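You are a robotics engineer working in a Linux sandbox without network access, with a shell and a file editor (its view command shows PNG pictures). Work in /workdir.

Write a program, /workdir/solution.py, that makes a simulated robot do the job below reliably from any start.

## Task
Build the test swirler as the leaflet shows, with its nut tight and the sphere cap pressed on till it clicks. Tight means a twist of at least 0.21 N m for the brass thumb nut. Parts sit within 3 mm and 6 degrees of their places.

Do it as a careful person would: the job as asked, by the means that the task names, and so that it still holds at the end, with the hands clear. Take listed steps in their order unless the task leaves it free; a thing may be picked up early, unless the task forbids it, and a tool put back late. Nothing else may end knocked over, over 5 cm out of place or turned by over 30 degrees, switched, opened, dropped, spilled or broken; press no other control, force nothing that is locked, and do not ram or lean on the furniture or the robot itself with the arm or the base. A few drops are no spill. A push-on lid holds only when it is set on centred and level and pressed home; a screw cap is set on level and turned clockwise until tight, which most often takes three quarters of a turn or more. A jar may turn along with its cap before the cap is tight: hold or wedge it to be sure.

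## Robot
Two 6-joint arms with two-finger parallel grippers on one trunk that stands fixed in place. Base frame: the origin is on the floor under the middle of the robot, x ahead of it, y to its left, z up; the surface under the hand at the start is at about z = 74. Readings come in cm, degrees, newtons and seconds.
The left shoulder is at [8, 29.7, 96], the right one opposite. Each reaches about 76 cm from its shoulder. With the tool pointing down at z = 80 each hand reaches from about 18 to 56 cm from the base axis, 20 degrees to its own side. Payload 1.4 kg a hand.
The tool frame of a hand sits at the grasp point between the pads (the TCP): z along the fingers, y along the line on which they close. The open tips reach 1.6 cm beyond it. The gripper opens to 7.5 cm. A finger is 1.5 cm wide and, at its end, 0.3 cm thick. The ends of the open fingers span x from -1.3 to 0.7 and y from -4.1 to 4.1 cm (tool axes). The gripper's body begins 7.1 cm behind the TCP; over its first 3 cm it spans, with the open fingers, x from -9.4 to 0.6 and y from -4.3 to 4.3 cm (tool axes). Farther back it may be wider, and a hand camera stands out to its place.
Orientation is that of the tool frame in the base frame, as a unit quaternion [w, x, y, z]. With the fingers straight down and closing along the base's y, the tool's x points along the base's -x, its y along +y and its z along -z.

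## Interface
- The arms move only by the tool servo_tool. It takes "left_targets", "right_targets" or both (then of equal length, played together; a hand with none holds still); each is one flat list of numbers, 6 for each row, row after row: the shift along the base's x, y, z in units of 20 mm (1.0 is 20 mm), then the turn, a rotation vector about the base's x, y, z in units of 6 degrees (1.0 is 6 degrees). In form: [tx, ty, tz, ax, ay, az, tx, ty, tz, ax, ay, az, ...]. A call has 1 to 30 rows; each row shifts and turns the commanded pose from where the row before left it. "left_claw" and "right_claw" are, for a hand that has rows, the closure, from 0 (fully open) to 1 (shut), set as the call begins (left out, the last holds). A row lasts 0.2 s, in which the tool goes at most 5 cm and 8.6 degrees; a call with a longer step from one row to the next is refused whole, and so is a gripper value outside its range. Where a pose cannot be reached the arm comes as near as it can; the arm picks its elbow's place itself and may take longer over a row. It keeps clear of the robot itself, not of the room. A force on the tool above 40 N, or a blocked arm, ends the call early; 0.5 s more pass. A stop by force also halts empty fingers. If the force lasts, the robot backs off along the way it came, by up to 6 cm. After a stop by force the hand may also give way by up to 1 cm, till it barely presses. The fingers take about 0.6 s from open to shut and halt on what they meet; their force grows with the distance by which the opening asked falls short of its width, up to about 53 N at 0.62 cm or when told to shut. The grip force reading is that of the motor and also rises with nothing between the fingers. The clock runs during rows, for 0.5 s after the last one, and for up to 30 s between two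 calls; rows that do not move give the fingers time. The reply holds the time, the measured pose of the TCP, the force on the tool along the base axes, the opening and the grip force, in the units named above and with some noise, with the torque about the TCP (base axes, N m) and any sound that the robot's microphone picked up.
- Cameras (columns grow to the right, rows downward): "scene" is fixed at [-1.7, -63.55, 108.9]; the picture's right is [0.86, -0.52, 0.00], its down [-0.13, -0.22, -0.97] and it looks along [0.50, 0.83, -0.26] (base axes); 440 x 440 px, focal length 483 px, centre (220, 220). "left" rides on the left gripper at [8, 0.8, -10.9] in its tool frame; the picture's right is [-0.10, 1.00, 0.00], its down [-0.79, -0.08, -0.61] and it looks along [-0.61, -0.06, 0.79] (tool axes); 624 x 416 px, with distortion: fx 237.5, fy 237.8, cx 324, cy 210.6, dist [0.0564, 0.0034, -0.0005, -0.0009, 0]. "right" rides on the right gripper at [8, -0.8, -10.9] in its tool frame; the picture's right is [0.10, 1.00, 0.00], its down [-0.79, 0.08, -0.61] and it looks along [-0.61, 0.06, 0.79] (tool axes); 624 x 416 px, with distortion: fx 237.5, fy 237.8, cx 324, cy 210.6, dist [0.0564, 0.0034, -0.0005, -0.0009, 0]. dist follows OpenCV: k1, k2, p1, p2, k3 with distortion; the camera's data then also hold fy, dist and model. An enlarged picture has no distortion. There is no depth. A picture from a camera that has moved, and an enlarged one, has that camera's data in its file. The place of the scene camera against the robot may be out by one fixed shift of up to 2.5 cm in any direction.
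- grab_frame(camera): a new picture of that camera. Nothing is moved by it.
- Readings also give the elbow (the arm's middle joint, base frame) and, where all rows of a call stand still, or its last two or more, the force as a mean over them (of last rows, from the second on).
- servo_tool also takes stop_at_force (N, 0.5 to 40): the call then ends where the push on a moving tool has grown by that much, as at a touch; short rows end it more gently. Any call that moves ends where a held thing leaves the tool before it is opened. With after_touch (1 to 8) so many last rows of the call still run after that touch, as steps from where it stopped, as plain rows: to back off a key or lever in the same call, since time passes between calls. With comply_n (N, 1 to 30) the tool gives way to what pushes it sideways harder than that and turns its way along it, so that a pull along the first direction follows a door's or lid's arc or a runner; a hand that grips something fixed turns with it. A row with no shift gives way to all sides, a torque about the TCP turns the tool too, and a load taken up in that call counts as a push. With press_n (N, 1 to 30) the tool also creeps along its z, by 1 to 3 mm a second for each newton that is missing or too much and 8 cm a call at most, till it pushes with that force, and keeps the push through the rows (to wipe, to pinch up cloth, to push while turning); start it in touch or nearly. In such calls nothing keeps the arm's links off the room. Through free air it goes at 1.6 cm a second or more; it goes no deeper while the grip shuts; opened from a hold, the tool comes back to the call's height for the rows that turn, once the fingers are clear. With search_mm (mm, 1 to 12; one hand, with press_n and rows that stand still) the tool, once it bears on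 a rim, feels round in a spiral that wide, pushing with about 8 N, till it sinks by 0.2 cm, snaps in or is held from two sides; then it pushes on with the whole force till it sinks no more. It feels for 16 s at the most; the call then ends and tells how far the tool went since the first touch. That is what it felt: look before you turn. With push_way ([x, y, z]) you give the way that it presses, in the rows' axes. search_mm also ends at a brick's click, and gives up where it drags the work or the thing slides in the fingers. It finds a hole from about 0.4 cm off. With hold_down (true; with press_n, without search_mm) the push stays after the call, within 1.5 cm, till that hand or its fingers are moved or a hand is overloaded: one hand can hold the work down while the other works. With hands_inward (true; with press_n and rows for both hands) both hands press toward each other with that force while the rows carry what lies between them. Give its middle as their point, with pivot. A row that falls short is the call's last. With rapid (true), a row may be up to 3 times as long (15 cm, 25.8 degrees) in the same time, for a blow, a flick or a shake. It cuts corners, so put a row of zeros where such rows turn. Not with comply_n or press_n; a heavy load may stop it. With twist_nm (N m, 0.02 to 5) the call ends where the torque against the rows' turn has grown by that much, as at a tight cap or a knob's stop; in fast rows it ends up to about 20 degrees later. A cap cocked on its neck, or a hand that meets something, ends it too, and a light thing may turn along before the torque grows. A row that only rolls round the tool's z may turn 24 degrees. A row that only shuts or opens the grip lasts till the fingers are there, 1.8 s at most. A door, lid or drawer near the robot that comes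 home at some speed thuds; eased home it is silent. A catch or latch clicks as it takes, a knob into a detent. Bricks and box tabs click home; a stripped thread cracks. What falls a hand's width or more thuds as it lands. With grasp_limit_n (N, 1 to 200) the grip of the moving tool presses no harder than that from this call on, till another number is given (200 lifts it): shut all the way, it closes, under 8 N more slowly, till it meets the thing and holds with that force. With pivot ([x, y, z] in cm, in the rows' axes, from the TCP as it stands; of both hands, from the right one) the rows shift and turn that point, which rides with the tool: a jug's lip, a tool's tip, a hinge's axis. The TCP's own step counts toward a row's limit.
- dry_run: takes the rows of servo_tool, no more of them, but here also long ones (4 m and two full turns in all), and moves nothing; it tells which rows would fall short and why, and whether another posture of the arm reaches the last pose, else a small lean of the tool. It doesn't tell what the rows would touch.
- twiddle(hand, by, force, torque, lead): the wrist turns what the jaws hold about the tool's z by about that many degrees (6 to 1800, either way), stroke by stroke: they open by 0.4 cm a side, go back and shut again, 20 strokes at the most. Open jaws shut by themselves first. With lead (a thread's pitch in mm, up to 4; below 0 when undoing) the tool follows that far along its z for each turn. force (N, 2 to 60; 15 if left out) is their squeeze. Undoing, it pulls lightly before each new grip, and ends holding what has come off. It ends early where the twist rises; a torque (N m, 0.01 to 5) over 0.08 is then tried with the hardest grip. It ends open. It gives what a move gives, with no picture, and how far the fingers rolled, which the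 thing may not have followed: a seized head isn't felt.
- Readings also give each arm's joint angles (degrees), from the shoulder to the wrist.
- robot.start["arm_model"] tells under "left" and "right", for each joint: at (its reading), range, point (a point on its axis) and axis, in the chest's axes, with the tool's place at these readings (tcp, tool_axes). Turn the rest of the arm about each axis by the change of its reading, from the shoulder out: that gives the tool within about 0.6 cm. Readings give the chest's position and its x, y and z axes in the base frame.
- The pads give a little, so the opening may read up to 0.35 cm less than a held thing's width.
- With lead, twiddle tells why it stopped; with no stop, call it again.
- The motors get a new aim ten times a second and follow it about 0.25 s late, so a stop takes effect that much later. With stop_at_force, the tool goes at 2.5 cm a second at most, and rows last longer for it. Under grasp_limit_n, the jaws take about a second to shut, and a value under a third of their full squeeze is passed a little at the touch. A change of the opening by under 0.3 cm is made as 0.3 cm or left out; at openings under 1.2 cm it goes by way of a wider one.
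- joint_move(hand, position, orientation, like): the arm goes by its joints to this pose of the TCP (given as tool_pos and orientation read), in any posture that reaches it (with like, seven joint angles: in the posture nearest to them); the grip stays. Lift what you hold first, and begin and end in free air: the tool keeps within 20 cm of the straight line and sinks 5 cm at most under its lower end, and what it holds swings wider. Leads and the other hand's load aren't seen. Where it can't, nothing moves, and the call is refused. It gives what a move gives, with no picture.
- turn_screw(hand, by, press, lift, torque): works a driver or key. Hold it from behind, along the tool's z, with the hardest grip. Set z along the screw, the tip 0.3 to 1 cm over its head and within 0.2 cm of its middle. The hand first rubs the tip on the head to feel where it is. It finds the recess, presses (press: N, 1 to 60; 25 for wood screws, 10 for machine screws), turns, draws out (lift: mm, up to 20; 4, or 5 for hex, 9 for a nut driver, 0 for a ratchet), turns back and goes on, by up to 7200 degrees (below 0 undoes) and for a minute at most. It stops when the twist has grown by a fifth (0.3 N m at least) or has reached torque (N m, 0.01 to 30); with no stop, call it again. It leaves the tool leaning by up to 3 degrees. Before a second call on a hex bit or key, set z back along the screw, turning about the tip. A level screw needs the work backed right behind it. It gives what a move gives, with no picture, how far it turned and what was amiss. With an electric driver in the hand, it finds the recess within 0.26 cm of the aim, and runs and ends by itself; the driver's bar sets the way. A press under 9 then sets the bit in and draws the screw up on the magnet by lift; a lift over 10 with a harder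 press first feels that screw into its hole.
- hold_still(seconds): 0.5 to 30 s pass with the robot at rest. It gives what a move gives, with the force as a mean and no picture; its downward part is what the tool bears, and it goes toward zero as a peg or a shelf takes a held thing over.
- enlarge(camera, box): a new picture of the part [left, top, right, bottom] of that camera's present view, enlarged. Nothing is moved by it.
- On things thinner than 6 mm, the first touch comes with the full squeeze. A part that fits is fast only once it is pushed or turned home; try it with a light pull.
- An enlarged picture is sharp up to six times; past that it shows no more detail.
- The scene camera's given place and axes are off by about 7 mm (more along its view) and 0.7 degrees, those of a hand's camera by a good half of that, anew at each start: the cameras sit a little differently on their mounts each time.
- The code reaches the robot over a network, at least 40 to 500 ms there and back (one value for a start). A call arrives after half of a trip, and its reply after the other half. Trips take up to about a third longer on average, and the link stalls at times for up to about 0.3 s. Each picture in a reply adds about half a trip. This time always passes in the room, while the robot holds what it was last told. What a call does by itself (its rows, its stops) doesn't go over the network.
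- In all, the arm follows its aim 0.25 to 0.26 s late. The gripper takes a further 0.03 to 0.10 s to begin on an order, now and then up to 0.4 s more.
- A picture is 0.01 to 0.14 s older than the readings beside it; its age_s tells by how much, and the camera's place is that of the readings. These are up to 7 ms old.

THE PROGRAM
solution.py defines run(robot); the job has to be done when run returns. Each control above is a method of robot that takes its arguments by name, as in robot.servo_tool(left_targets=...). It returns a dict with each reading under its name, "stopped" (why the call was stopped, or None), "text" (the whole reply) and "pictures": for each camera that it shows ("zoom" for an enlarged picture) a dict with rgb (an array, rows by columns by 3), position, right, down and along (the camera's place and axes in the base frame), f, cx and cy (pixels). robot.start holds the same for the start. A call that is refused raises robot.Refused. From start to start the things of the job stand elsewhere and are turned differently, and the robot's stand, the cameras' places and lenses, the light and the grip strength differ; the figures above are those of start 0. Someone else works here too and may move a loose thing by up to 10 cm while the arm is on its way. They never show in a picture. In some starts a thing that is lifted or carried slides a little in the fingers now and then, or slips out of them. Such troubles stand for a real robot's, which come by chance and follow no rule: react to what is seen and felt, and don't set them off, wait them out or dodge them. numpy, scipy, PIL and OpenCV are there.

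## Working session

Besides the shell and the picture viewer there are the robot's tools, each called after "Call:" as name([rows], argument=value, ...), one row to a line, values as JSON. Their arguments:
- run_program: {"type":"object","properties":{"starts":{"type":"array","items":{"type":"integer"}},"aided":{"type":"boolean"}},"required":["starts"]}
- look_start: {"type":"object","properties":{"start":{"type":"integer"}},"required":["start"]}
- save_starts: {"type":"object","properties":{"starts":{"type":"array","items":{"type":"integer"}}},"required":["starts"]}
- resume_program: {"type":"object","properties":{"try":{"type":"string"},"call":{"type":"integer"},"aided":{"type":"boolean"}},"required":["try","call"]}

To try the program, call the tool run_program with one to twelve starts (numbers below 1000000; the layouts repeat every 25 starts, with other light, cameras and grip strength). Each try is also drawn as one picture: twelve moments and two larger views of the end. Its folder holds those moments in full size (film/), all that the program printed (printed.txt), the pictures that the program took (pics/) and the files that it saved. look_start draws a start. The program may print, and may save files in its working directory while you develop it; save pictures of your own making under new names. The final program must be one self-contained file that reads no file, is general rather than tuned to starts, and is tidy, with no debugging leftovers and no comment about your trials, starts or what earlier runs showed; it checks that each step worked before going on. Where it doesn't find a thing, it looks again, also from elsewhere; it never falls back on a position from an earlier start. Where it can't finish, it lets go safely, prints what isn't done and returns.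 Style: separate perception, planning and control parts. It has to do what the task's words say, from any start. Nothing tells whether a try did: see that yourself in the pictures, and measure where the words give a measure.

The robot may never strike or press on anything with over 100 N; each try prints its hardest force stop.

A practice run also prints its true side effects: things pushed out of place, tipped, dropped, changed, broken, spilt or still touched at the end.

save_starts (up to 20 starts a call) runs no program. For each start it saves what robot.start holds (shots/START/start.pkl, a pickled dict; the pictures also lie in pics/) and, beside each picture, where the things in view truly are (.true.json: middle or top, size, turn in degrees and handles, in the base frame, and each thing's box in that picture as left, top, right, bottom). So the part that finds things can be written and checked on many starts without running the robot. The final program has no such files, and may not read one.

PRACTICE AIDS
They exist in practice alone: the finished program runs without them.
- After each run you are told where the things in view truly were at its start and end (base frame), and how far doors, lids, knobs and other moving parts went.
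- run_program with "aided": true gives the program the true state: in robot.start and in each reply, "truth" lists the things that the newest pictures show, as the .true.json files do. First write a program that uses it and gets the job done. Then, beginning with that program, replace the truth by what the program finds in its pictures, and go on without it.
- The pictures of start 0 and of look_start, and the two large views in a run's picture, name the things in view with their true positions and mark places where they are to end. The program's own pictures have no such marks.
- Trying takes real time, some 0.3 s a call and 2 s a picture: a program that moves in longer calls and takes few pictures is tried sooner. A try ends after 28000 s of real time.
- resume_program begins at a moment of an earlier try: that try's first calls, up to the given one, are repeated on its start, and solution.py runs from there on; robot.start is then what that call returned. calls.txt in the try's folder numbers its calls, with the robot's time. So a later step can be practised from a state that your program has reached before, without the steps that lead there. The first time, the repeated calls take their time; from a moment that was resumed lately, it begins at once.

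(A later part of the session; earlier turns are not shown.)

```bash
cd /workdir; cat src/e_kit.py src/b_kin.py
```

```text
# =============================================================================
# The kit: each part's shape, how it can be held, and where it belongs on the plate
# =============================================================================

TABLE = 74.0
AIRSPACE = (63, 39, 88)  # short of this x and y and above this z, the arms move freely
PAD = 1.0  # a part is held this far beyond the TCP, near the fingertips
TILTS = (0, 15, -15, 25, -25, 35, -35, 42, 48, 55)
SPINS = [turn(z=a) for a in range(0, 360, 15)]

Hold = namedtuple('Hold', 'width height cost across', defaults=[0, (0, 1, 0)])  # a place for the pads
Grip = namedtuple('Grip', 'pose width cost')  # pose: the tool's, in the part's frame


class Kind:
    """What all parts of one sort share. A part's frame lies in the middle of its foot."""

    TINTS = {'dark': ['grey'], 'black': ['grey'], 'light': ['grey'], 'shiny': ['grey', 'table', 'other']}

    def __init__(self, name, colour, shape, holds=(), seats=(), travel=0.0, spins=SPINS,
                 reversible=False, weight=0.3, lies=(0,), steady=1):
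        """travel: the guided way into the seat.

        lies: the turns, about y or about x and y, with which it can lie on a level top;
        the first few of them are steady enough to be set down in.
        """
        self.name, self.colour, self.tints = name, colour, self.TINTS.get(colour, [colour])
        self.shape, self.points, self.weight = shape, shape.surface(), weight
        self.seats, self.travel, self.turned = seats, travel, spins is SPINS
        self.height = self.points[:, 2].max()
        self.radius = norm(self.points[:, :2], axis=1).max()
        self.middle = UP * self.height / 2
        self.reach = norm(self.points - self.middle, axis=1).max()
        flip = shift(z=self.height) @ turn(y=180)
        self.symmetries = np.array(spins + [S @ flip for S in spins if reversible])
        self.lies = [self.laid(turn(*np.r_[0, angles][-2:])) for angles in lies]
        self.rests = self.lies[:steady]
        self.guises = [(i, S @ turn(z=a)) for i, lie in enumerate(self.lies) for S in self.symmetries
                       for a in (range(0, 15, 3) if self.turned and not self.round(lie) else [0])]
        self.ups = np.array([(self.lies[i] @ S)[2, :3] for i, S in self.guises])
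        self.grips = [list(self._grips(lie, holds)) for lie in self.lies]

    def _grips(self, lie, holds):
        """The grips from above on a part that lies so, with the fingertips just clear of the table."""
        for hold, side, tilt in itertools.product(holds, (0, 180)[:1 + (lean(lie) % 180 > 1)], TILTS):
            across = lie[:3, :3] @ hold.across
            tool = (shift(*apply(lie, UP * hold.height)) @ turn(z=heading(across) - 90 + side)
                    @ turn(y=-tilt) @ POINTING_DOWN @ shift(z=-PAD))
            lift = max(0.12 - lowest_point(tool, FINGERTIP_POINTS), 0)
            held = inv(lie) @ raised(tool, lift)
            clear = self.shape.distance(apply(held, hand_points(hold.width + 0.4))) - HAND_MARGINS
            pads = self.shape.distance(apply(held @ shift(y=hold.width / 2), FINGERTIP_POINTS))
            if abs(across[2]) < 0.1 and clear.min() > 0.08 and pads.min() > -0.05:
                yield Grip(held, hold.width, hold.cost + lift)

    def round(self, lie):
        """Whether it looks the same from all sides as it lies so."""
        return self.turned and abs(lie[2, 2]) > 0.999

    def laid(self, T):
        """The pose turned like T with the part's middle over the origin and its lowest point at that height."""
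        return shift(*-apply(T, self.middle)[:2], -lowest_point(T, self.shape.surface(0.3))) @ T

    def off_balance(self, poses):
        """Degrees from each pose to the nearest one in which the part can lie."""
        return np.degrees(np.arccos((poses[..., 2, :3] @ self.ups.T).max(-1).clip(-1, 1)))

    def nearest_lie(self, T):
        """The number of the lie that a pose is nearest to, and the like pose that is turned as that lie is."""
        i, S = self.guises[np.argmax(self.ups @ T[2, :3])]
        return i, T @ inv(S)

    def grips_at(self, T):
        return self.grips[self.nearest_lie(T)[0]] if self.off_balance(T) < 12 else sum(self.grips, [])

    def settled(self, T):
        """A measured pose, made exact if the part lies on the table or on the plate or the rack."""
        i, T = self.nearest_lie(T)
        if self.off_balance(T) > 5:
            return T
        x, y, z = apply(T, self.middle) - apply(self.lies[i], self.middle)
        z = min((TABLE, TABLE + PLATE_TOP, z), key=lambda level: 0.6 if level == z else abs(level - z))
        return shift(x, y, z) @ turn(z=heading((T @ inv(self.lies[i]))[:3, 0])) @ self.lies[i]

    def apart(self, A, B):
        """How far the part's surface in one pose is at the most from that in another."""
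        return abs(self.shape.distance(apply(inv(A) @ B, self.points))).max()


def bored(outside, bore, recess=(), bevel=0.085):
    """A turned part with a chamfered hole right through it, and maybe a recess underneath."""
    foot, top = (recess[-1][1] if recess else 0), outside[-1][1]
    return Turned([*outside, (bore + bevel, top), (bore, top - bevel),
                   (bore, foot + bevel), (bore + bevel, foot), *recess[::-1], outside[0]])


def shoulder(radius, height, bevel=0.06):
    return (radius, height - bevel), (radius - bevel, height)


PLATE_TOP, ROD_TOP, SLOT_DEPTH = 1.4, 13.56, 1.0
THREAD_TOP, NUT_HOME, PITCH = 11.25, 10.45, 0.125  # the nut slides down to THREAD_TOP
SLOTS = [turn(z=40 * k) @ shift(4.705, 0, PLATE_TOP) @ turn(z=30) for k in range(9)]
RACK_SLOTS = [shift(x, 3.8 * k, PLATE_TOP) for x in (-3.4, 3.4) for k in range(-2, 3)][:9]
SUNK = shift(z=-SLOT_DEPTH)

PLATE = Kind(
    'back plate', 'dark',
    Drilled(Turned([(0, 0), (7, 0), *shoulder(7, PLATE_TOP, 0.05), (0.4, PLATE_TOP),
                    *shoulder(0.4, ROD_TOP, 0.1), (0, ROD_TOP)], unmarked=(4,)),
            Slots(SLOTS, 3.655, 0.55, 0.1)),
    holds=[Hold(0.8, 8.8), Hold(0.8, 10.5, 0.3), Hold(0.8, 11.6, 0.6), Hold(0.8, 12.9, 0.9)], weight=13.3)
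RACK = Kind(
    'rack', 'blue',
    Drilled(box((-6.73, 6.73), (-9.43, 9.43), (0, PLATE_TOP)), Slots(RACK_SLOTS, 3.72, 0.6, 0.1)),
    spins=[turn()])
HUB = Kind(
    'hub', 'red',
    bored([(2.2, 0), *shoulder(2.2, 0.4), (1.5, 0.4), *shoulder(1.5, 1), (1, 1), *shoulder(1, 5.4)], 0.435),
    holds=[Hold(2.0, 4.7), Hold(2.0, 5.2, 0.5), Hold(2.0, 4.0), Hold(4.4, 0.2, 2)],
    seats=[shift(z=PLATE_TOP)], travel=ROD_TOP - PLATE_TOP, lies=(0, 103.6, 180))
VANE = Kind(
    'vane', 'shiny', blade(3.58, 0.5, 4.17, 0.135, 0.09),
    holds=[Hold(0.5, 2.8), Hold(0.5, 3.5, 0.4), Hold(3.6, 2.8, 0, (1, 0, 0)), Hold(3.6, 3.5, 0.4, (1, 0, 0)),
           Hold(4.2, 2.1, 0.3, (0, 0, 1))],
    seats=[slot @ SUNK for slot in SLOTS], travel=SLOT_DEPTH,
    spins=[turn(), turn(z=180)], reversible=True, lies=((90, 0), 0, 90))
SHROUD = Kind(
    'shroud', 'light',
    bored([(6.85, 0), (6.85, 0.64), *shoulder(6.85, 0.98), (2.6, 0.98), *shoulder(2.6, 4)], 2.085,
          recess=[(6.5, 0), (6.5, 0.6)]),
    holds=[Hold(5.2, 2.4), Hold(5.2, 3.2, 0.3)],
    seats=[shift(z=4.0)], travel=ROD_TOP - 4.0, weight=2.4, lies=(0, 180))
PLUG = Kind(
    'neck plug', 'blue',
    bored([(2, 0), (2, 0.65), (2.6, 0.65), *shoulder(2.6, 1.09), (1.1, 1.09), *shoulder(1.1, 2.3)], 0.45),
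    holds=[Hold(2.2, 1.9), Hold(2.2, 2.15, 0.3), Hold(5.2, 0.87, 1.5)],
    seats=[shift(z=7.35)], travel=ROD_TOP - 7.35, lies=(0, 141, 180))
COLLAR = Kind(
    'collar', 'black', bored([(1.04, 0), (1.1, 0.06), *shoulder(1.1, 0.8)], 0.435),
    holds=[Hold(2.2, 0.77), Hold(2.2, 1.0, 0.3)],
    seats=[shift(z=9.65)], travel=ROD_TOP - 9.65, reversible=True, lies=(0, 90))
NUT = Kind(
    'nut', 'brass', bored([(0.8, 0), (0.8, 0.39), (1.43, 0.39), (1.43, 1.5)], 0.425),
    holds=[Hold(2.95, 0.95), Hold(2.95, 1.2, 0.3)],
    seats=[shift(z=THREAD_TOP)], travel=ROD_TOP - THREAD_TOP, lies=(0, 90, 180))
CAP = Kind(
    'sphere cap', 'light',
    Group([(Turned([(0.505, 0), (0.84, 0), (0.9, 0.06), (0.9, 0.9), *shoulder(0.9, 1.18), (0, 1.18),
                    (0, 0.9), (0.42, 0.9), (0.42, 0.085)]), np.eye(4)), (Ball(1.0), shift(z=2.2))]),
    holds=[Hold(1.8, 0.65), Hold(2.0, 2.2, 0.4)],
    seats=[shift(z=ROD_TOP - 0.9)], travel=0.9, lies=(87.4, 0), steady=2)

ORDER = (HUB, VANE, SHROUD, PLUG, COLLAR, NUT, CAP)  # as on the leaflet


class Thing:
    """One part, and where it is believed to be: lying loose, or in a host that carries it."""

    NOWHERE = shift(x=-1e3)

    def __init__(self, kind):
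        self.kind, self.host, self.local = kind, None, self.NOWHERE
        self.last_host = self.last_pose = None

    def lose(self):
        """Takes it out of the world, and remembers where it was last."""
        if not self.missing:
            self.last_host, self.last_pose = self.host, self.pose
        self.put(self.NOWHERE)

    @property
    def missing(self):
        return self.local is self.NOWHERE

    def put(self, place, host=None):
        self.host, self.local = host, place if host is None else inv(host.pose) @ place

    @property
    def pose(self):
        return self.local if self.host is None else self.host.pose @ self.local

    @property
    def middle(self):
        return apply(self.pose, self.kind.middle)


# =============================================================================
# The robot's build
# =============================================================================

HANDS = ('left', 'right')
POINTING_DOWN = pose(np.diag([-1.0, 1.0, -1.0]))


def other_hand(hand):
    return HANDS[1 - HANDS.index(hand)]


class Chain:
    """Forward and inverse kinematics of one arm, from the model that the robot gives."""

    WEIGHTS = (0, 14, 10, 4.5, 4, 7)  # N, of each link
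    STIFFNESS = np.array([82, 82, 82, 40, 12, 12])  # N m per radian, of each joint

    def __init__(self, model, chest):
        real = [i for i, axis in enumerate(model['axis']) if norm(axis) > 0.5]
        self.at = np.array(model['at'])[real]
        self.limits = np.array(model['range'])[real]
        self.points = np.array(model['point'])[real] + chest
        self.axes = unit(np.array(model['axis'])[real])
        u, _, v = np.linalg.svd(np.array(model['tool_axes']).T)
        self.tool = pose(u @ v, np.array(model['tcp']) + chest)
        base, shoulder, elbow, bend, side, roll = self.points
        wrist = roll + self.axes[5] * np.dot(side - roll, self.axes[5])
        self.base = base[:2]
        self.wrist = apply(inv(self.tool), wrist)
        self.shoulder = np.array([norm((shoulder - base)[:2]), shoulder[2]])
        self.links = norm(elbow - shoulder), norm(bend - elbow), norm(wrist - bend)
        across = np.cross(UP, unit((wrist - base) * [1, 1, 0]))
        natural = [UP, across, across, across,
                   np.cross(unit(wrist - bend), across), self.tool[:3, 2]]
        self.signs = np.sign([np.dot(a, b) for a, b in zip(self.axes, natural)])
        self.zero = self.at - self.signs * self._angles(self.tool[None])[0]

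    def _angles(self, tools):
        """Joint angles in a plain geometric convention; NaN beyond reach."""
        x, z = tools[:, :3, 0], tools[:, :3, 2]
        wrist = tools[:, :3, :3] @ self.wrist + tools[:, :3, 3]
        flat = wrist[:, :2] - self.base
        swing = np.arctan2(flat[:, 1], flat[:, 0])
        out = np.stack([np.cos(swing), np.sin(swing), 0 * swing], 1)
        across = np.cross(UP, out)
        sideways = np.arcsin(np.clip((z * across).sum(1), -1, 1))
        pitch = np.arctan2((z * out).sum(1), z[:, 2]) % (2 * np.pi)
        upper, fore, last = self.links
        r = norm(flat, axis=1) - self.shoulder[0] - last * np.sin(pitch)
        h = wrist[:, 2] - self.shoulder[1] - last * np.cos(pitch)
        cosine = (r * r + h * h - upper ** 2 - fore ** 2) / (2 * upper * fore)
        elbow = np.arccos(np.where(abs(cosine) <= 1, cosine, np.nan))
        shoulder = np.arctan2(r, h) - np.arctan2(fore * np.sin(elbow), upper + fore * np.cos(elbow))
        rest = out * np.cos(pitch)[:, None] - UP * np.sin(pitch)[:, None]
        roll = np.arctan2((np.cross(rest, x) * z).sum(1), (rest * x).sum(1))
        return np.degrees(np.stack(
            [swing, shoulder, elbow, pitch - shoulder - elbow, sideways, roll], 1))

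    def joints(self, tools):
        """Joint readings for one tool pose or a stack of them."""
        tools = np.asarray(tools)
        q = self.zero + self.signs * self._angles(tools.reshape(-1, 4, 4))
        return q.reshape(tools.shape[:-2] + (6,))

    def margin(self, q):
        """Degrees left to the nearest joint stop or to a stretched elbow."""
        room = np.minimum(q - self.limits[:, 0], self.limits[:, 1] - q).min(-1)
        bent = (q[..., 2] - self.zero[2]) * self.signs[2] - 20
        return np.nan_to_num(np.minimum(room, bent), nan=-90.0)

    def frames(self, q):
        """How each link has moved from the model's posture."""
        T, frames = np.eye(4), []
        for point, axis, angle in zip(self.points, self.axes, q - self.at):
            R = turn(*(axis * angle))[:3, :3]
            T = T @ pose(R, point - R @ point)
            frames.append(T)
        return frames

    def forward(self, q):
        return self.frames(q)[-1] @ self.tool

    def straining(self, tool, force):
        """The pose to command so that the soft arm stays at the given one and exerts a force."""
        if not np.any(force):
            return tool
        q = self.joints(tool)
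        torques = [np.cross(tool[:3, 3] - apply(T, point), force) @ T[:3, :3] @ axis / 100
                   for T, point, axis in zip(self.frames(q), self.points, self.axes)]
        return self.forward(q + np.degrees(torques / self.STIFFNESS))

    def loads(self, q):
        """The arm's own weight as a torque (N m) about each joint."""
        frames = self.frames(q)
        points = [apply(T, p) for T, p in zip(frames, self.points)] + [apply(frames[5], self.tool[:3, 3])]
        moment, weight, torques = np.zeros(3), 0.0, np.zeros(6)
        for i in range(5, 0, -1):
            weight += self.WEIGHTS[i]
            moment += self.WEIGHTS[i] * (points[i] + points[i + 1]) / 2
            axis = frames[i][:3, :3] @ self.axes[i]
            torques[i] = np.cross(moment - weight * points[i], -UP) @ axis / 100
        return torques
```

```bash
cd /workdir; cat src/f_fit.py src/g_calib.py src/h_survey.py
```

```text
# =============================================================================
# Perception: pictures, and fitting a known shape to their edges
# =============================================================================

class Picture:
    """One picture with its lens and the pose that its camera is believed to have."""

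    def __init__(self, data, camera):
        self.rgb, self.camera = data['rgb'], camera
        self.size = np.array(self.rgb.shape[1::-1])
        self.focal = np.array([data['f'], data.get('fy', data['f'])])
        self.centre = np.array([data['cx'], data['cy']]) - 0.5
        self.dist = np.array(data.get('dist', np.zeros(5)), float)

    @cached_property
    def slopes(self):
        tone = cv2.GaussianBlur(np.log(self.rgb.astype(np.float32) + 20), (0, 0), 0.7)
        return [cv2.Sobel(tone, cv2.CV_32F, *d, scale=1 / 8) for d in ((1, 0), (0, 1))]

    @cached_property
    def noise(self):
        return max(float(np.median(np.sqrt((self.slopes[0] ** 2).mean(2)))), 1e-3)

    def pixels(self, points):
        """Where points of the base frame show."""
        p = apply(inv(self.camera), points)
        depth = np.maximum(p[..., 2], 0.1)
        x, y = p[..., 0] / depth, p[..., 1] / depth
        k1, k2, p1, p2, k3 = self.dist
        r2 = x * x + y * y
        grow = 1 + r2 * (k1 + r2 * (k2 + r2 * k3))
        return self.centre + self.focal * np.stack(
            [x * grow + 2 * p1 * x * y + p2 * (r2 + 2 * x * x),
             y * grow + p1 * (r2 + 2 * y * y) + 2 * p2 * x * y], -1)

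    def shows(self, pixels, border=4):
        return ((pixels > border) & (pixels < self.size - 1 - border)).all(-1)

    def frame_round(self, points):
        """A box of the picture's proportions that holds the points."""
        pixels = np.clip(self.pixels(points), 0, self.size)
        low, high = pixels.min(0), pixels.max(0)
        size = self.size * np.clip(((high - low) / self.size).max(), 1 / 5, 0.7)
        corner = np.clip((low + high - size) / 2, 0, self.size - size)
        return [int(v) for v in (*corner, *(corner + size))]

    def scale(self, point):
        """Pixels per cm at a point."""
        return self.focal[0] / max(apply(inv(self.camera), point)[2], 3.0)

    def edges_across(self, pixels, normals, offsets):
        """Strength (0 to 1) and exact offset of the edges met along each normal."""
        along = normals[:, ::-1] * [1, -1]
        slope = 0
        for side in (-3, -1.5, 0, 1.5, 3):
            spots = pixels[:, None] + side * along[:, None] + offsets[:, None] * normals[:, None]
            for k in (0, 1):
                taken = cv2.remap(self.slopes[k], spots.astype(np.float32), None, cv2.INTER_CUBIC)
                slope = slope + taken * normals[:, k, None, None] / 5
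        slope = np.sqrt((slope ** 2).mean(2))
        before, after = np.roll(slope, 1, 1), np.roll(slope, -1, 1)
        peak = (slope > before) & (slope >= after) & (slope > 1.5 * self.noise)
        peak[:, [0, -1]] = False
        bend = np.where(peak, before - 2 * slope + after, -1)
        exact = offsets + (offsets[1] - offsets[0]) * (before - after) / (2 * bend)
        return peak * slope ** 2 / (slope ** 2 + (3.5 * self.noise) ** 2), exact

    @cached_property
    def grain(self):
        """At each pixel, how clearly an edge runs there and which way, as a vector of twice its angle."""
        gx, gy = self.slopes
        xx, xy, yy = (gx * gx).mean(2), (gx * gy).mean(2), (gy * gy).mean(2)
        return cv2.GaussianBlur(np.dstack([xx - yy, 2 * xy]) / (xx + yy + (5 * self.noise) ** 2)[..., None],
                                (0, 0), 2.0)

    def agreement(self, pixels, normals):
        """For each set of edge samples: how well they lie on like-running edges."""
        nx, ny = normals.T
        pixels = np.array_split(pixels.astype(np.float32), 1 + len(pixels) // 30000)
        found = np.vstack([cv2.remap(self.grain, some, None, cv2.INTER_NEAREST) for some in pixels])
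        return found.reshape(len(found), -1) @ np.stack([nx * nx - ny * ny, 2 * nx * ny], 1).ravel() / len(nx)

    def best_shift(self, pixels, normals, reach):
        """The shift in the picture, up to reach, that lays most samples on like-running edges."""
        few = slice(None, None, 1 + len(pixels) // 400)
        steps = np.arange(-reach, reach + 1, 2.0 + reach // 60)
        shifts = np.array(list(itertools.product(steps, steps)))
        score = self.agreement(shifts[:, None] + pixels[few], normals[few])
        return shifts[np.argmax(score * (1 - 0.15 * (shifts ** 2).sum(1) / reach ** 2))]


class Fit:
    """A shape's pose as fitted to pictures, and the share of its edges that were found."""

    GRID = 0.25
    STAGES = ((4, 1), (2.5, 12), (1.3, 40), (0.8, 60), (0.7, 1))  # width in pixels, tries
    SHARPNESS = 1  # a higher one gives faint edges less weight

    def __init__(self, picture, shape, guess, doubt, covers=None):
        """doubt: how far off the guess may be along and about its own axes (one sigma)."""
        self.picture, self.shape, self.guess, self.covers = picture, shape, guess, covers
        self.doubt = np.maximum(np.array(doubt, float), 1e-3)
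        self.step, self.support, self.count = np.zeros(6), 0.0, 0
        self.information = np.zeros((6, 6))
        self.random = np.random.default_rng(0)
        loose = picture.scale(guess[:3, 3]) * self.doubt[:3].max()
        if loose > 3 and self.STAGES is Fit.STAGES:
            self._jump(min(2.5 * loose, 90))
        for width, tries in self.STAGES:
            if width <= max(2.5, loose):
                self._settle(width, tries)

    @property
    def pose(self):
        return self.guess @ from_step(self.step)

    def _samples(self):
        """Visible edge samples: their points, pixels, normals, and pixel motion per unit of step."""
        picture, T = self.picture, self.pose
        eye = picture.camera[:3, 3]
        local = self.shape.edges(apply(inv(T), eye), 5 / picture.scale(T[:3, 3]))
        samples = placed(T, local)
        pixels = picture.pixels(samples[:, :3])
        keep = picture.shows(pixels)
        if self.covers is not None and keep.any():
            keep[keep] = ~self.covers.hides(eye, samples[keep, :3])
        local, samples, pixels = local[keep], samples[keep], pixels[keep]
        along = unit(picture.pixels(samples[:, :3] + 0.01 * samples[:, 3:]) - pixels)
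        motion = [picture.pixels(apply(self.guess @ from_step(self.step + d), local[:, :3])) - pixels
                  for d in 1e-3 * np.eye(6)]
        return local[:, :3], pixels, along[:, ::-1] * [1, -1], np.stack(motion, -1) / 1e-3

    def _jump(self, reach):
        _, pixels, normals, motion = self._samples()
        if len(pixels) >= 10:
            wanted = np.tile(self.picture.best_shift(pixels, normals, reach), len(pixels))
            J = motion.reshape(-1, 6)
            noise = len(pixels) * 1.0
            self.step += np.linalg.solve(J.T @ J / noise + np.diag(self.doubt ** -2),
                                         J.T @ wanted / noise)

    def _survey(self, width, reach):
        """Along each sample's normal: how much edge lies within about width pixels, and where."""
        _, pixels, normals, motion = self._samples()
        if len(pixels) < 8:
            return None
        offsets = np.arange(-reach, reach + 0.01, self.GRID)
        strength, exact = self.picture.edges_across(pixels, normals, offsets)
        strength, sigma = strength ** self.SHARPNESS, width / self.GRID
        near, pull = (gaussian_filter1d(a, sigma, axis=1, mode='constant') * sigma * 2.507
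                      for a in (strength, strength * exact))
        J = np.einsum('nk,nkj->nj', normals, motion)

        def lookup(table, steps):
            columns = np.clip(np.round((steps @ J.T + reach) / self.GRID), 0, len(offsets) - 1)
            return table[np.arange(len(J)), columns.astype(int)]

        return J, partial(lookup, near), partial(lookup, pull / (near + 1e-9))

    def _settle(self, width, tries):
        """Pulls the samples to the edges within about width pixels, from several beginnings."""
        survey = self._survey(width, np.ceil(3 * width + (6 if tries > 1 else 1)))
        if survey is None:
            self.support, self.count = 0.0, 0
            return
        J, near, pull = survey
        variance, prior = 6 * width ** 2, np.diag(self.doubt ** -2)
        scatter = np.linalg.cholesky(inv(6 * J.T @ J / len(J) / 2.5 ** 2 + prior))
        steps = self.random.normal(size=(tries, 6)) @ scatter.T
        steps[0] = 0
        for _ in range(10):
            weight = (1 - 0.25 / (near(steps) + 0.25)) / variance
            stiffness = (weight[:, None] * J.T) @ J
            push = (weight * pull(steps)) @ J - prior @ self.step
            steps = np.linalg.solve(stiffness + prior, push[..., None])[..., 0]
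        hits = np.minimum(near(steps), 1)
        best = np.argmax(hits.sum(1) - 3 * (((self.step + steps) / self.doubt) ** 2).sum(1))
        self.step = self.step + steps[best]
        self.information, self.support, self.count = stiffness[best], hits[best].mean(), len(J)


class GripFit(Fit):
    """A fit of a part between the pads; the frame's z runs along the line of sight, where little can be told."""

    STAGES = ((2.5, 1), (1.3, 20), (0.8, 20), (0.7, 1))
    DOUBT, GOOD = (0.12, 0.04, 0.02, 0.4, 1.5, 0.4), 0.42
    SLIDES, TIPS = np.arange(0.2, 2.2, 0.04), range(-12, 13, 2)

    def __init__(self, picture, shape, guess, covers):
        super().__init__(picture, shape, guess, self.DOUBT, covers)

    def slid_guesses(self, down, count=3):
        """The poses, well apart, to which the part has most likely slid; down is in the frame's axes."""
        points, _, normals, _ = self._samples()
        if len(points) < 8:
            return []
        few = slice(None, None, 1 + len(points) // 120)
        shifts = np.array([slide * down + [aside, 0, 0] for slide in self.SLIDES for aside in (-0.05, 0, 0.05)])
        steps = np.array([(*shift, 0, tip, 0) for tip in self.TIPS for shift in shifts])
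        pixels = np.vstack([self.picture.pixels(apply(self.guess, apply(turn(y=tip), points[few]) + shifts[:, None]))
                            for tip in self.TIPS])
        score, guesses = self.picture.agreement(pixels, normals[few]) * np.exp(-(steps[:, 4] / 25) ** 2), []
        for _ in range(count):
            best = np.argmax(score)
            guesses.append(self.guess @ from_step(steps[best]))
            score[abs(pixels[:, ::4] - pixels[best, ::4]).max((1, 2)) < 7] = -1
        return guesses


class EdgeOnFit(GripFit):
    """For a flat part seen edge on, only its few short cross edges tell how it has slid."""

    DOUBT, GOOD = (0.08, 0, 0.02, 0, 1.0, 0), 0.35
    SHARPNESS = 3

    def _samples(self):
        points, pixels, normals, motion = super()._samples()
        across = abs((normals * unit(motion[..., 0])).sum(1)) > 0.3
        return points[across], pixels[across], normals[across], motion[across]


# =============================================================================
# Perception: where the hands and their cameras truly are
# =============================================================================

def carried_over(T):
    """Turns a small step in the frame of pose T into the same step in T's parent frame."""
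    R = T[:3, :3]
    lever = np.cross(np.eye(3), T[:3, 3]) * np.pi / 180
    return np.block([[R, lever @ R], [np.zeros((3, 3)), R]])


class Calibration:
    """A Kalman filter for the arms' joint offsets and sag and the cameras' mounts.

    It learns from pictures of the fingers and of the back plate, whose place it also tracks.
    """

    ARM_DOUBT = [2.0] * 6 + [0, 0.05, 0.1, 0.15, 0.25, 0] + [0.5] * 3 + [0.7] * 3
    PLATE = slice(36, 39)
    UNMODELLED = np.diag(np.repeat([0.06, 0.12], 3) ** 2)

    def __init__(self, chains, mounts):
        self.chains, self.mounts = chains, mounts
        self.state = np.zeros(39)
        self.spread = np.diag(np.square(self.ARM_DOUBT * 2 + [0] * 3))

    def _terms(self, hand, state):
        state = self.state if state is None else state
        return state[:36].reshape(2, 3, 6)[HANDS.index(hand)]

    def mount(self, hand, state=None):
        return self.mounts[hand] @ from_step(self._terms(hand, state)[2])

    def tool(self, hand, read, state=None):
        """The true pose of a tool that is read at the given pose."""
        chain, (offsets, sag, _) = self.chains[hand], self._terms(hand, state)
        q = chain.joints(read)
        return chain.forward(q + offsets + sag * chain.loads(q))

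    def reading(self, hand, tool):
        """The pose that is read when the tool truly has the given one."""
        chain, (offsets, sag, _) = self.chains[hand], self._terms(hand, None)
        q = chain.joints(tool) - offsets
        return chain.forward(q - sag * chain.loads(q))

    def joints(self, hand, tools):
        """The joint readings, sag aside, for a stack of true poses."""
        return self.chains[hand].joints(tools) - self._terms(hand, None)[0]

    def camera(self, hand, read, state=None):
        return self.tool(hand, read, state) @ self.mount(hand, state)

    def plate(self, state=None):
        x, y, yaw = (self.state if state is None else state)[self.PLATE]
        return shift(x, y, TABLE) @ turn(z=yaw)

    def put_plate(self, T):
        """Forgets where the plate was; it is now near the given pose."""
        self.state[self.PLATE] = T[0, 3], T[1, 3], heading(T[:3, 0])
        self.spread[self.PLATE, :] = self.spread[:, self.PLATE] = 0
        self.spread[self.PLATE, self.PLATE] = np.diag(np.square([5.0, 5.0, 20.0]))

    def learn_fingers(self, hand, seen, information):
        """seen: the tool's pose in the camera's frame."""
        return self._update(lambda state: inv(self.mount(hand, state)), seen, information)

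    def learn_plate(self, hand, read, seen, information):
        """seen: the plate's pose in the camera's frame, with any of its slots as the first."""
        off = heading((inv(self.plate()) @ self.camera(hand, read) @ seen)[:3, 0])
        spin = turn(z=wrap(off, 40) - off)
        seen, information = seen @ spin, carried_over(spin).T @ information @ carried_over(spin)
        return self._update(lambda state: inv(self.camera(hand, read, state)) @ self.plate(state),
                            seen, information)

    def _update(self, expected, seen, information):
        """Takes the sighting in, unless it is too far from what was expected."""
        from_camera = carried_over(inv(seen))
        noise = inv(information + 1e-4 * np.eye(6)) + from_camera @ self.UNMODELLED @ from_camera.T
        state = self.state
        for _ in range(2):
            miss = [to_step(inv(expected(state + d)) @ seen)
                    for d in np.vstack([np.zeros(39), 1e-3 * np.eye(39)])]
            H = (miss[0] - np.array(miss[1:])).T / 1e-3
            innovation = miss[0] + H @ (state - self.state)
            weight = inv(H @ self.spread @ H.T + noise)
            gain = self.spread @ H.T @ weight
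            state = self.state + gain @ innovation
        note('  surprise', innovation @ weight @ innovation)
        if innovation @ weight @ innovation > 50:
            return False
        self.state, self.spread = state, self.spread - gain @ H @ self.spread
        return True


# =============================================================================
# Perception: the table top as a whole
# =============================================================================

class Grid:
    """Square cells over the table; rows run along the base's x, columns along its y."""

    LOW, HIGH = np.array([10.0, -62.0]), np.array([90.0, 66.0])

    def __init__(self, cell):
        self.cell = cell
        self.shape = tuple(((self.HIGH - self.LOW) / cell).astype(int))
        self.spots = self.LOW + cell * np.dstack(np.indices(self.shape))

    def index(self, spots):
        cells = np.round((spots[..., :2] - self.LOW) / self.cell).astype(int)
        return tuple(np.moveaxis(np.clip(cells, 0, np.subtract(self.shape, 1)), -1, 0))

    def cover(self, points):
        """The cells under the convex hull of some points."""
        corners = np.round((points[:, :2] - self.LOW) / self.cell).astype(np.int32)[:, ::-1]
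        return cv2.fillConvexPoly(np.zeros(self.shape, np.uint8), cv2.convexHull(corners.copy()), 1) > 0

    def away(self, cells):
        """From each cell to the nearest of the given ones."""
        return distance_transform_edt(~cells) * self.cell


class View:
    """A whole picture with each pixel named by its colour, judged against the table's."""

    # Log ratios of red and of blue to green, less those of the table.
    TINTS = {'table': (0, 0), 'grey': (0.13, 0.10), 'red': (1.25, -0.07),
             'blue': (-0.33, 0.62), 'brass': (0.37, -0.87)}
    NAMES = list(TINTS) + ['other', 'hidden']

    def __init__(self, picture, hand, read, hidden):
        """hidden: sets of points whose hulls block the view."""
        self.picture, self.hand, self.read = picture, hand, read
        blocked = np.zeros(picture.rgb.shape[:2], np.uint8)
        for points in hidden:
            cv2.fillConvexPoly(blocked, cv2.convexHull(picture.pixels(points).astype(np.int32)), 1)
        blocked = cv2.dilate(blocked, np.ones((15, 15), np.uint8)) > 0
        self.names = np.where(blocked, self.NAMES.index('hidden'), 0).astype(np.uint8)
        tones = np.log(cv2.GaussianBlur(picture.rgb.astype(np.float32), (0, 0), 1.0) + 8)
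        tones = np.dstack([tones[..., 0] - tones[..., 1], tones[..., 2] - tones[..., 1], tones[..., 1]])
        tones -= self._table_tone(tones)
        misses = norm(tones[:, :, None, :2] - np.array(list(self.TINTS.values()), np.float32), axis=-1)
        table = ((misses[..., 0] < 0.08) & (tones[..., 2] > -0.9)).astype(np.uint8)
        table = cv2.morphologyEx(cv2.medianBlur(table, 3), cv2.MORPH_OPEN, np.ones((3, 3), np.uint8))
        misses[..., 0] = np.inf
        names = np.where(misses.min(2) < 0.45, misses.argmin(2), self.NAMES.index('other'))
        self.names[~blocked] = np.where(table, 0, names)[~blocked]
        self.brightness = tones[..., 2]

    def _table_tone(self, tones):
        """The commonest of the greener tones in the middle of the table."""
        spots = np.array(list(itertools.product(range(30, 62), range(-25, 38), [TABLE])))
        seen, pixels = self.look(spots)
        found = tones[pixels][seen]
        found = found[found[:, :2].sum(1) < np.percentile(found[:, :2].sum(1), 70)]
        near = norm(found[:, None, :2] - found[::10, :2], axis=2) < 0.04
        return np.median(found[near[:, near.sum(0).argmax()]], 0)

    def look(self, points):
        """Which points are in view, and their pixels as array indices."""
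        ahead = apply(inv(self.picture.camera), points)
        pixels = self.picture.pixels(points)
        seen = self.picture.shows(pixels) & (ahead[..., 2] > 0.4 * norm(ahead, axis=-1))
        columns, rows = np.moveaxis(np.where(seen[..., None], np.round(pixels), 0).astype(int), -1, 0)
        return seen & (self.names[rows, columns] != self.NAMES.index('hidden')), (rows, columns)


class Survey:
    """Some views laid over each other on the table's plane."""

    GRID = Grid(0.25)
    BRIGHTNESS = {'black': (-9, -0.3), 'dark': (-0.8, 0.15), 'light': (-0.1, 9)}

    def __init__(self, views):
        self.views = views
        points = np.dstack([self.GRID.spots, np.full(self.GRID.shape, TABLE + 0.5)])
        self.counts = np.zeros((len(View.NAMES),) + self.GRID.shape, np.float32)
        self.brightness = np.zeros(self.GRID.shape, np.float32)
        for view in views:
            seen, pixels = view.look(points)
            weight = seen * (30 / norm(points - view.picture.camera[:3, 3], axis=2)) ** 4
            for index, counts in enumerate(self.counts):
                counts += weight * (view.names[pixels] == index)
            self.brightness += weight * view.brightness[pixels]
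        self.total = self.counts.sum(0)

    def _mean(self, values, kernel):
        def blurred(image):
            return cv2.filter2D(image.astype(np.float32), -1, kernel / kernel.sum())
        return blurred(values / (self.total + 1e-6)) / np.maximum(blurred(self.total > 0), 0.8)

    def _kernels(self, points):
        """A footprint round its middle, and a band round that."""
        cell = self.GRID.cell
        half = int((norm(points, axis=1).max() + 2) / cell)
        inside = np.zeros((2 * half + 1,) * 2, np.uint8)
        corners = cv2.convexHull(np.round(16 * (points[:, ::-1] / cell + half)).astype(np.int32))
        cv2.fillConvexPoly(inside, corners, 1, shift=4)
        away = distance_transform_edt(1 - inside) * cell
        return inside.astype(np.float32), ((away > 0.3) & (away < 1.4)).astype(np.float32)

    def candidates(self, kind, least=0.2):
        """Scores and poses of the patches that have this kind's colour and outline, best first."""
        grey = kind.colour in self.BRIGHTNESS
        table, counts = self.counts[[0, View.NAMES.index('grey' if grey else kind.colour)]]
        low, high = self.BRIGHTNESS.get(kind.colour, (-9, 9))
        best, chosen, poses = np.zeros(self.GRID.shape), np.zeros(self.GRID.shape, int), []
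        for rest in kind.rests:
            for T in [turn(z=angle) @ rest for angle in kind.headings(rest)]:
                inside, band = self._kernels(apply(T, kind.points)[:, :2])
                brightness = self._mean(self.brightness, inside)
                outline = self._mean(self.total - table, inside) + self._mean(table, band) - 1
                score = (outline * np.minimum(self._mean(counts, inside) / 0.6, 1) ** 2
                         * (brightness > low) * (brightness < high))
                chosen[score > best] = len(poses)
                best = np.maximum(best, score)
                poses.append(T)
        found = []
        while best.max() > least and len(found) < 6:
            cell = np.unravel_index(best.argmax(), best.shape)
            spot = self.GRID.spots[cell]
            found.append((best[cell], shift(*spot, TABLE) @ poses[chosen[cell]]))
            best[norm(self.GRID.spots - spot, axis=2) < kind.radius + 1] = 0
        return found

    def surroundings(self, things):
        """All but the given things, as high as the lowest sight lines to the table that pass over it."""
        grid = Surroundings.GRID
        table = (self.counts[0] > 0.25 * self.total)[self.GRID.index(grid.spots)]
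        for thing in things:
            table |= grid.away(grid.cover(apply(thing.pose, thing.kind.points))) < 1.2
        patches = label(table)[0]
        table = patches == np.bincount(patches[table]).argmax()
        table = ~binary_opening(~table, np.ones((2, 2)), border_value=1)
        heights = np.where(table, 0.0, Surroundings.TOP)
        for height in np.r_[1:12, 12:Surroundings.TOP:2]:
            undecided = heights > height
            points = np.c_[grid.spots[undecided], np.full(undecided.sum(), TABLE + height)]
            passes = 0
            for view in self.views:
                seen, pixels = view.look(points)
                eye = view.picture.camera[:3, 3]
                lands = eye + (points - eye) * (eye[2] - TABLE) / max(eye[2] - TABLE - height, 0.1)
                passes = passes | (seen & (view.names[pixels] == 0) & table[grid.index(lands)])
            heights[undecided] = np.where(passes, height, Surroundings.TOP)
        heights = np.minimum(heights, Surroundings.UNSEEN)
        room = grid.cover(np.vstack([grid.spots[table], grid.LOW, (grid.LOW[0], AIRSPACE[1])]))
        heights[room & (grid.spots[..., 0] < 36) & (table.cumsum(0) == 0)] = 0
        return Surroundings(table, heights)


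class Surroundings:
    """The walls and other people's things, as a height map."""

    GRID, TOP = Grid(0.5), 36.0
    UNSEEN = np.where((GRID.spots < AIRSPACE[:2]).all(-1), AIRSPACE[2] - TABLE, TOP)

    def __init__(self, table=np.zeros(GRID.shape, bool), heights=UNSEEN):
        self.table, self.heights = table, heights
        self.table_room = self.GRID.away(~table)
        solid = np.arange(0, self.TOP, self.GRID.cell) < heights[..., None]
        self.field = (self.GRID.cell * distance_transform_edt(~solid)).astype(np.float32)

    def room_on_table(self, spots):
        return self.table_room[self.GRID.index(spots)]

    def may_hold(self, spots):
        """Whether a part of the kit can lie at each spot; anywhere, till the table is mapped."""
        return (self.room_on_table(spots) > 0) | (not self.table.any())

    def distance(self, points):
        level = np.clip((points[..., 2] - TABLE) / self.GRID.cell, 0, self.field.shape[2] - 1)
        return self.field[(*self.GRID.index(points), level.astype(int))] - self.GRID.cell
```

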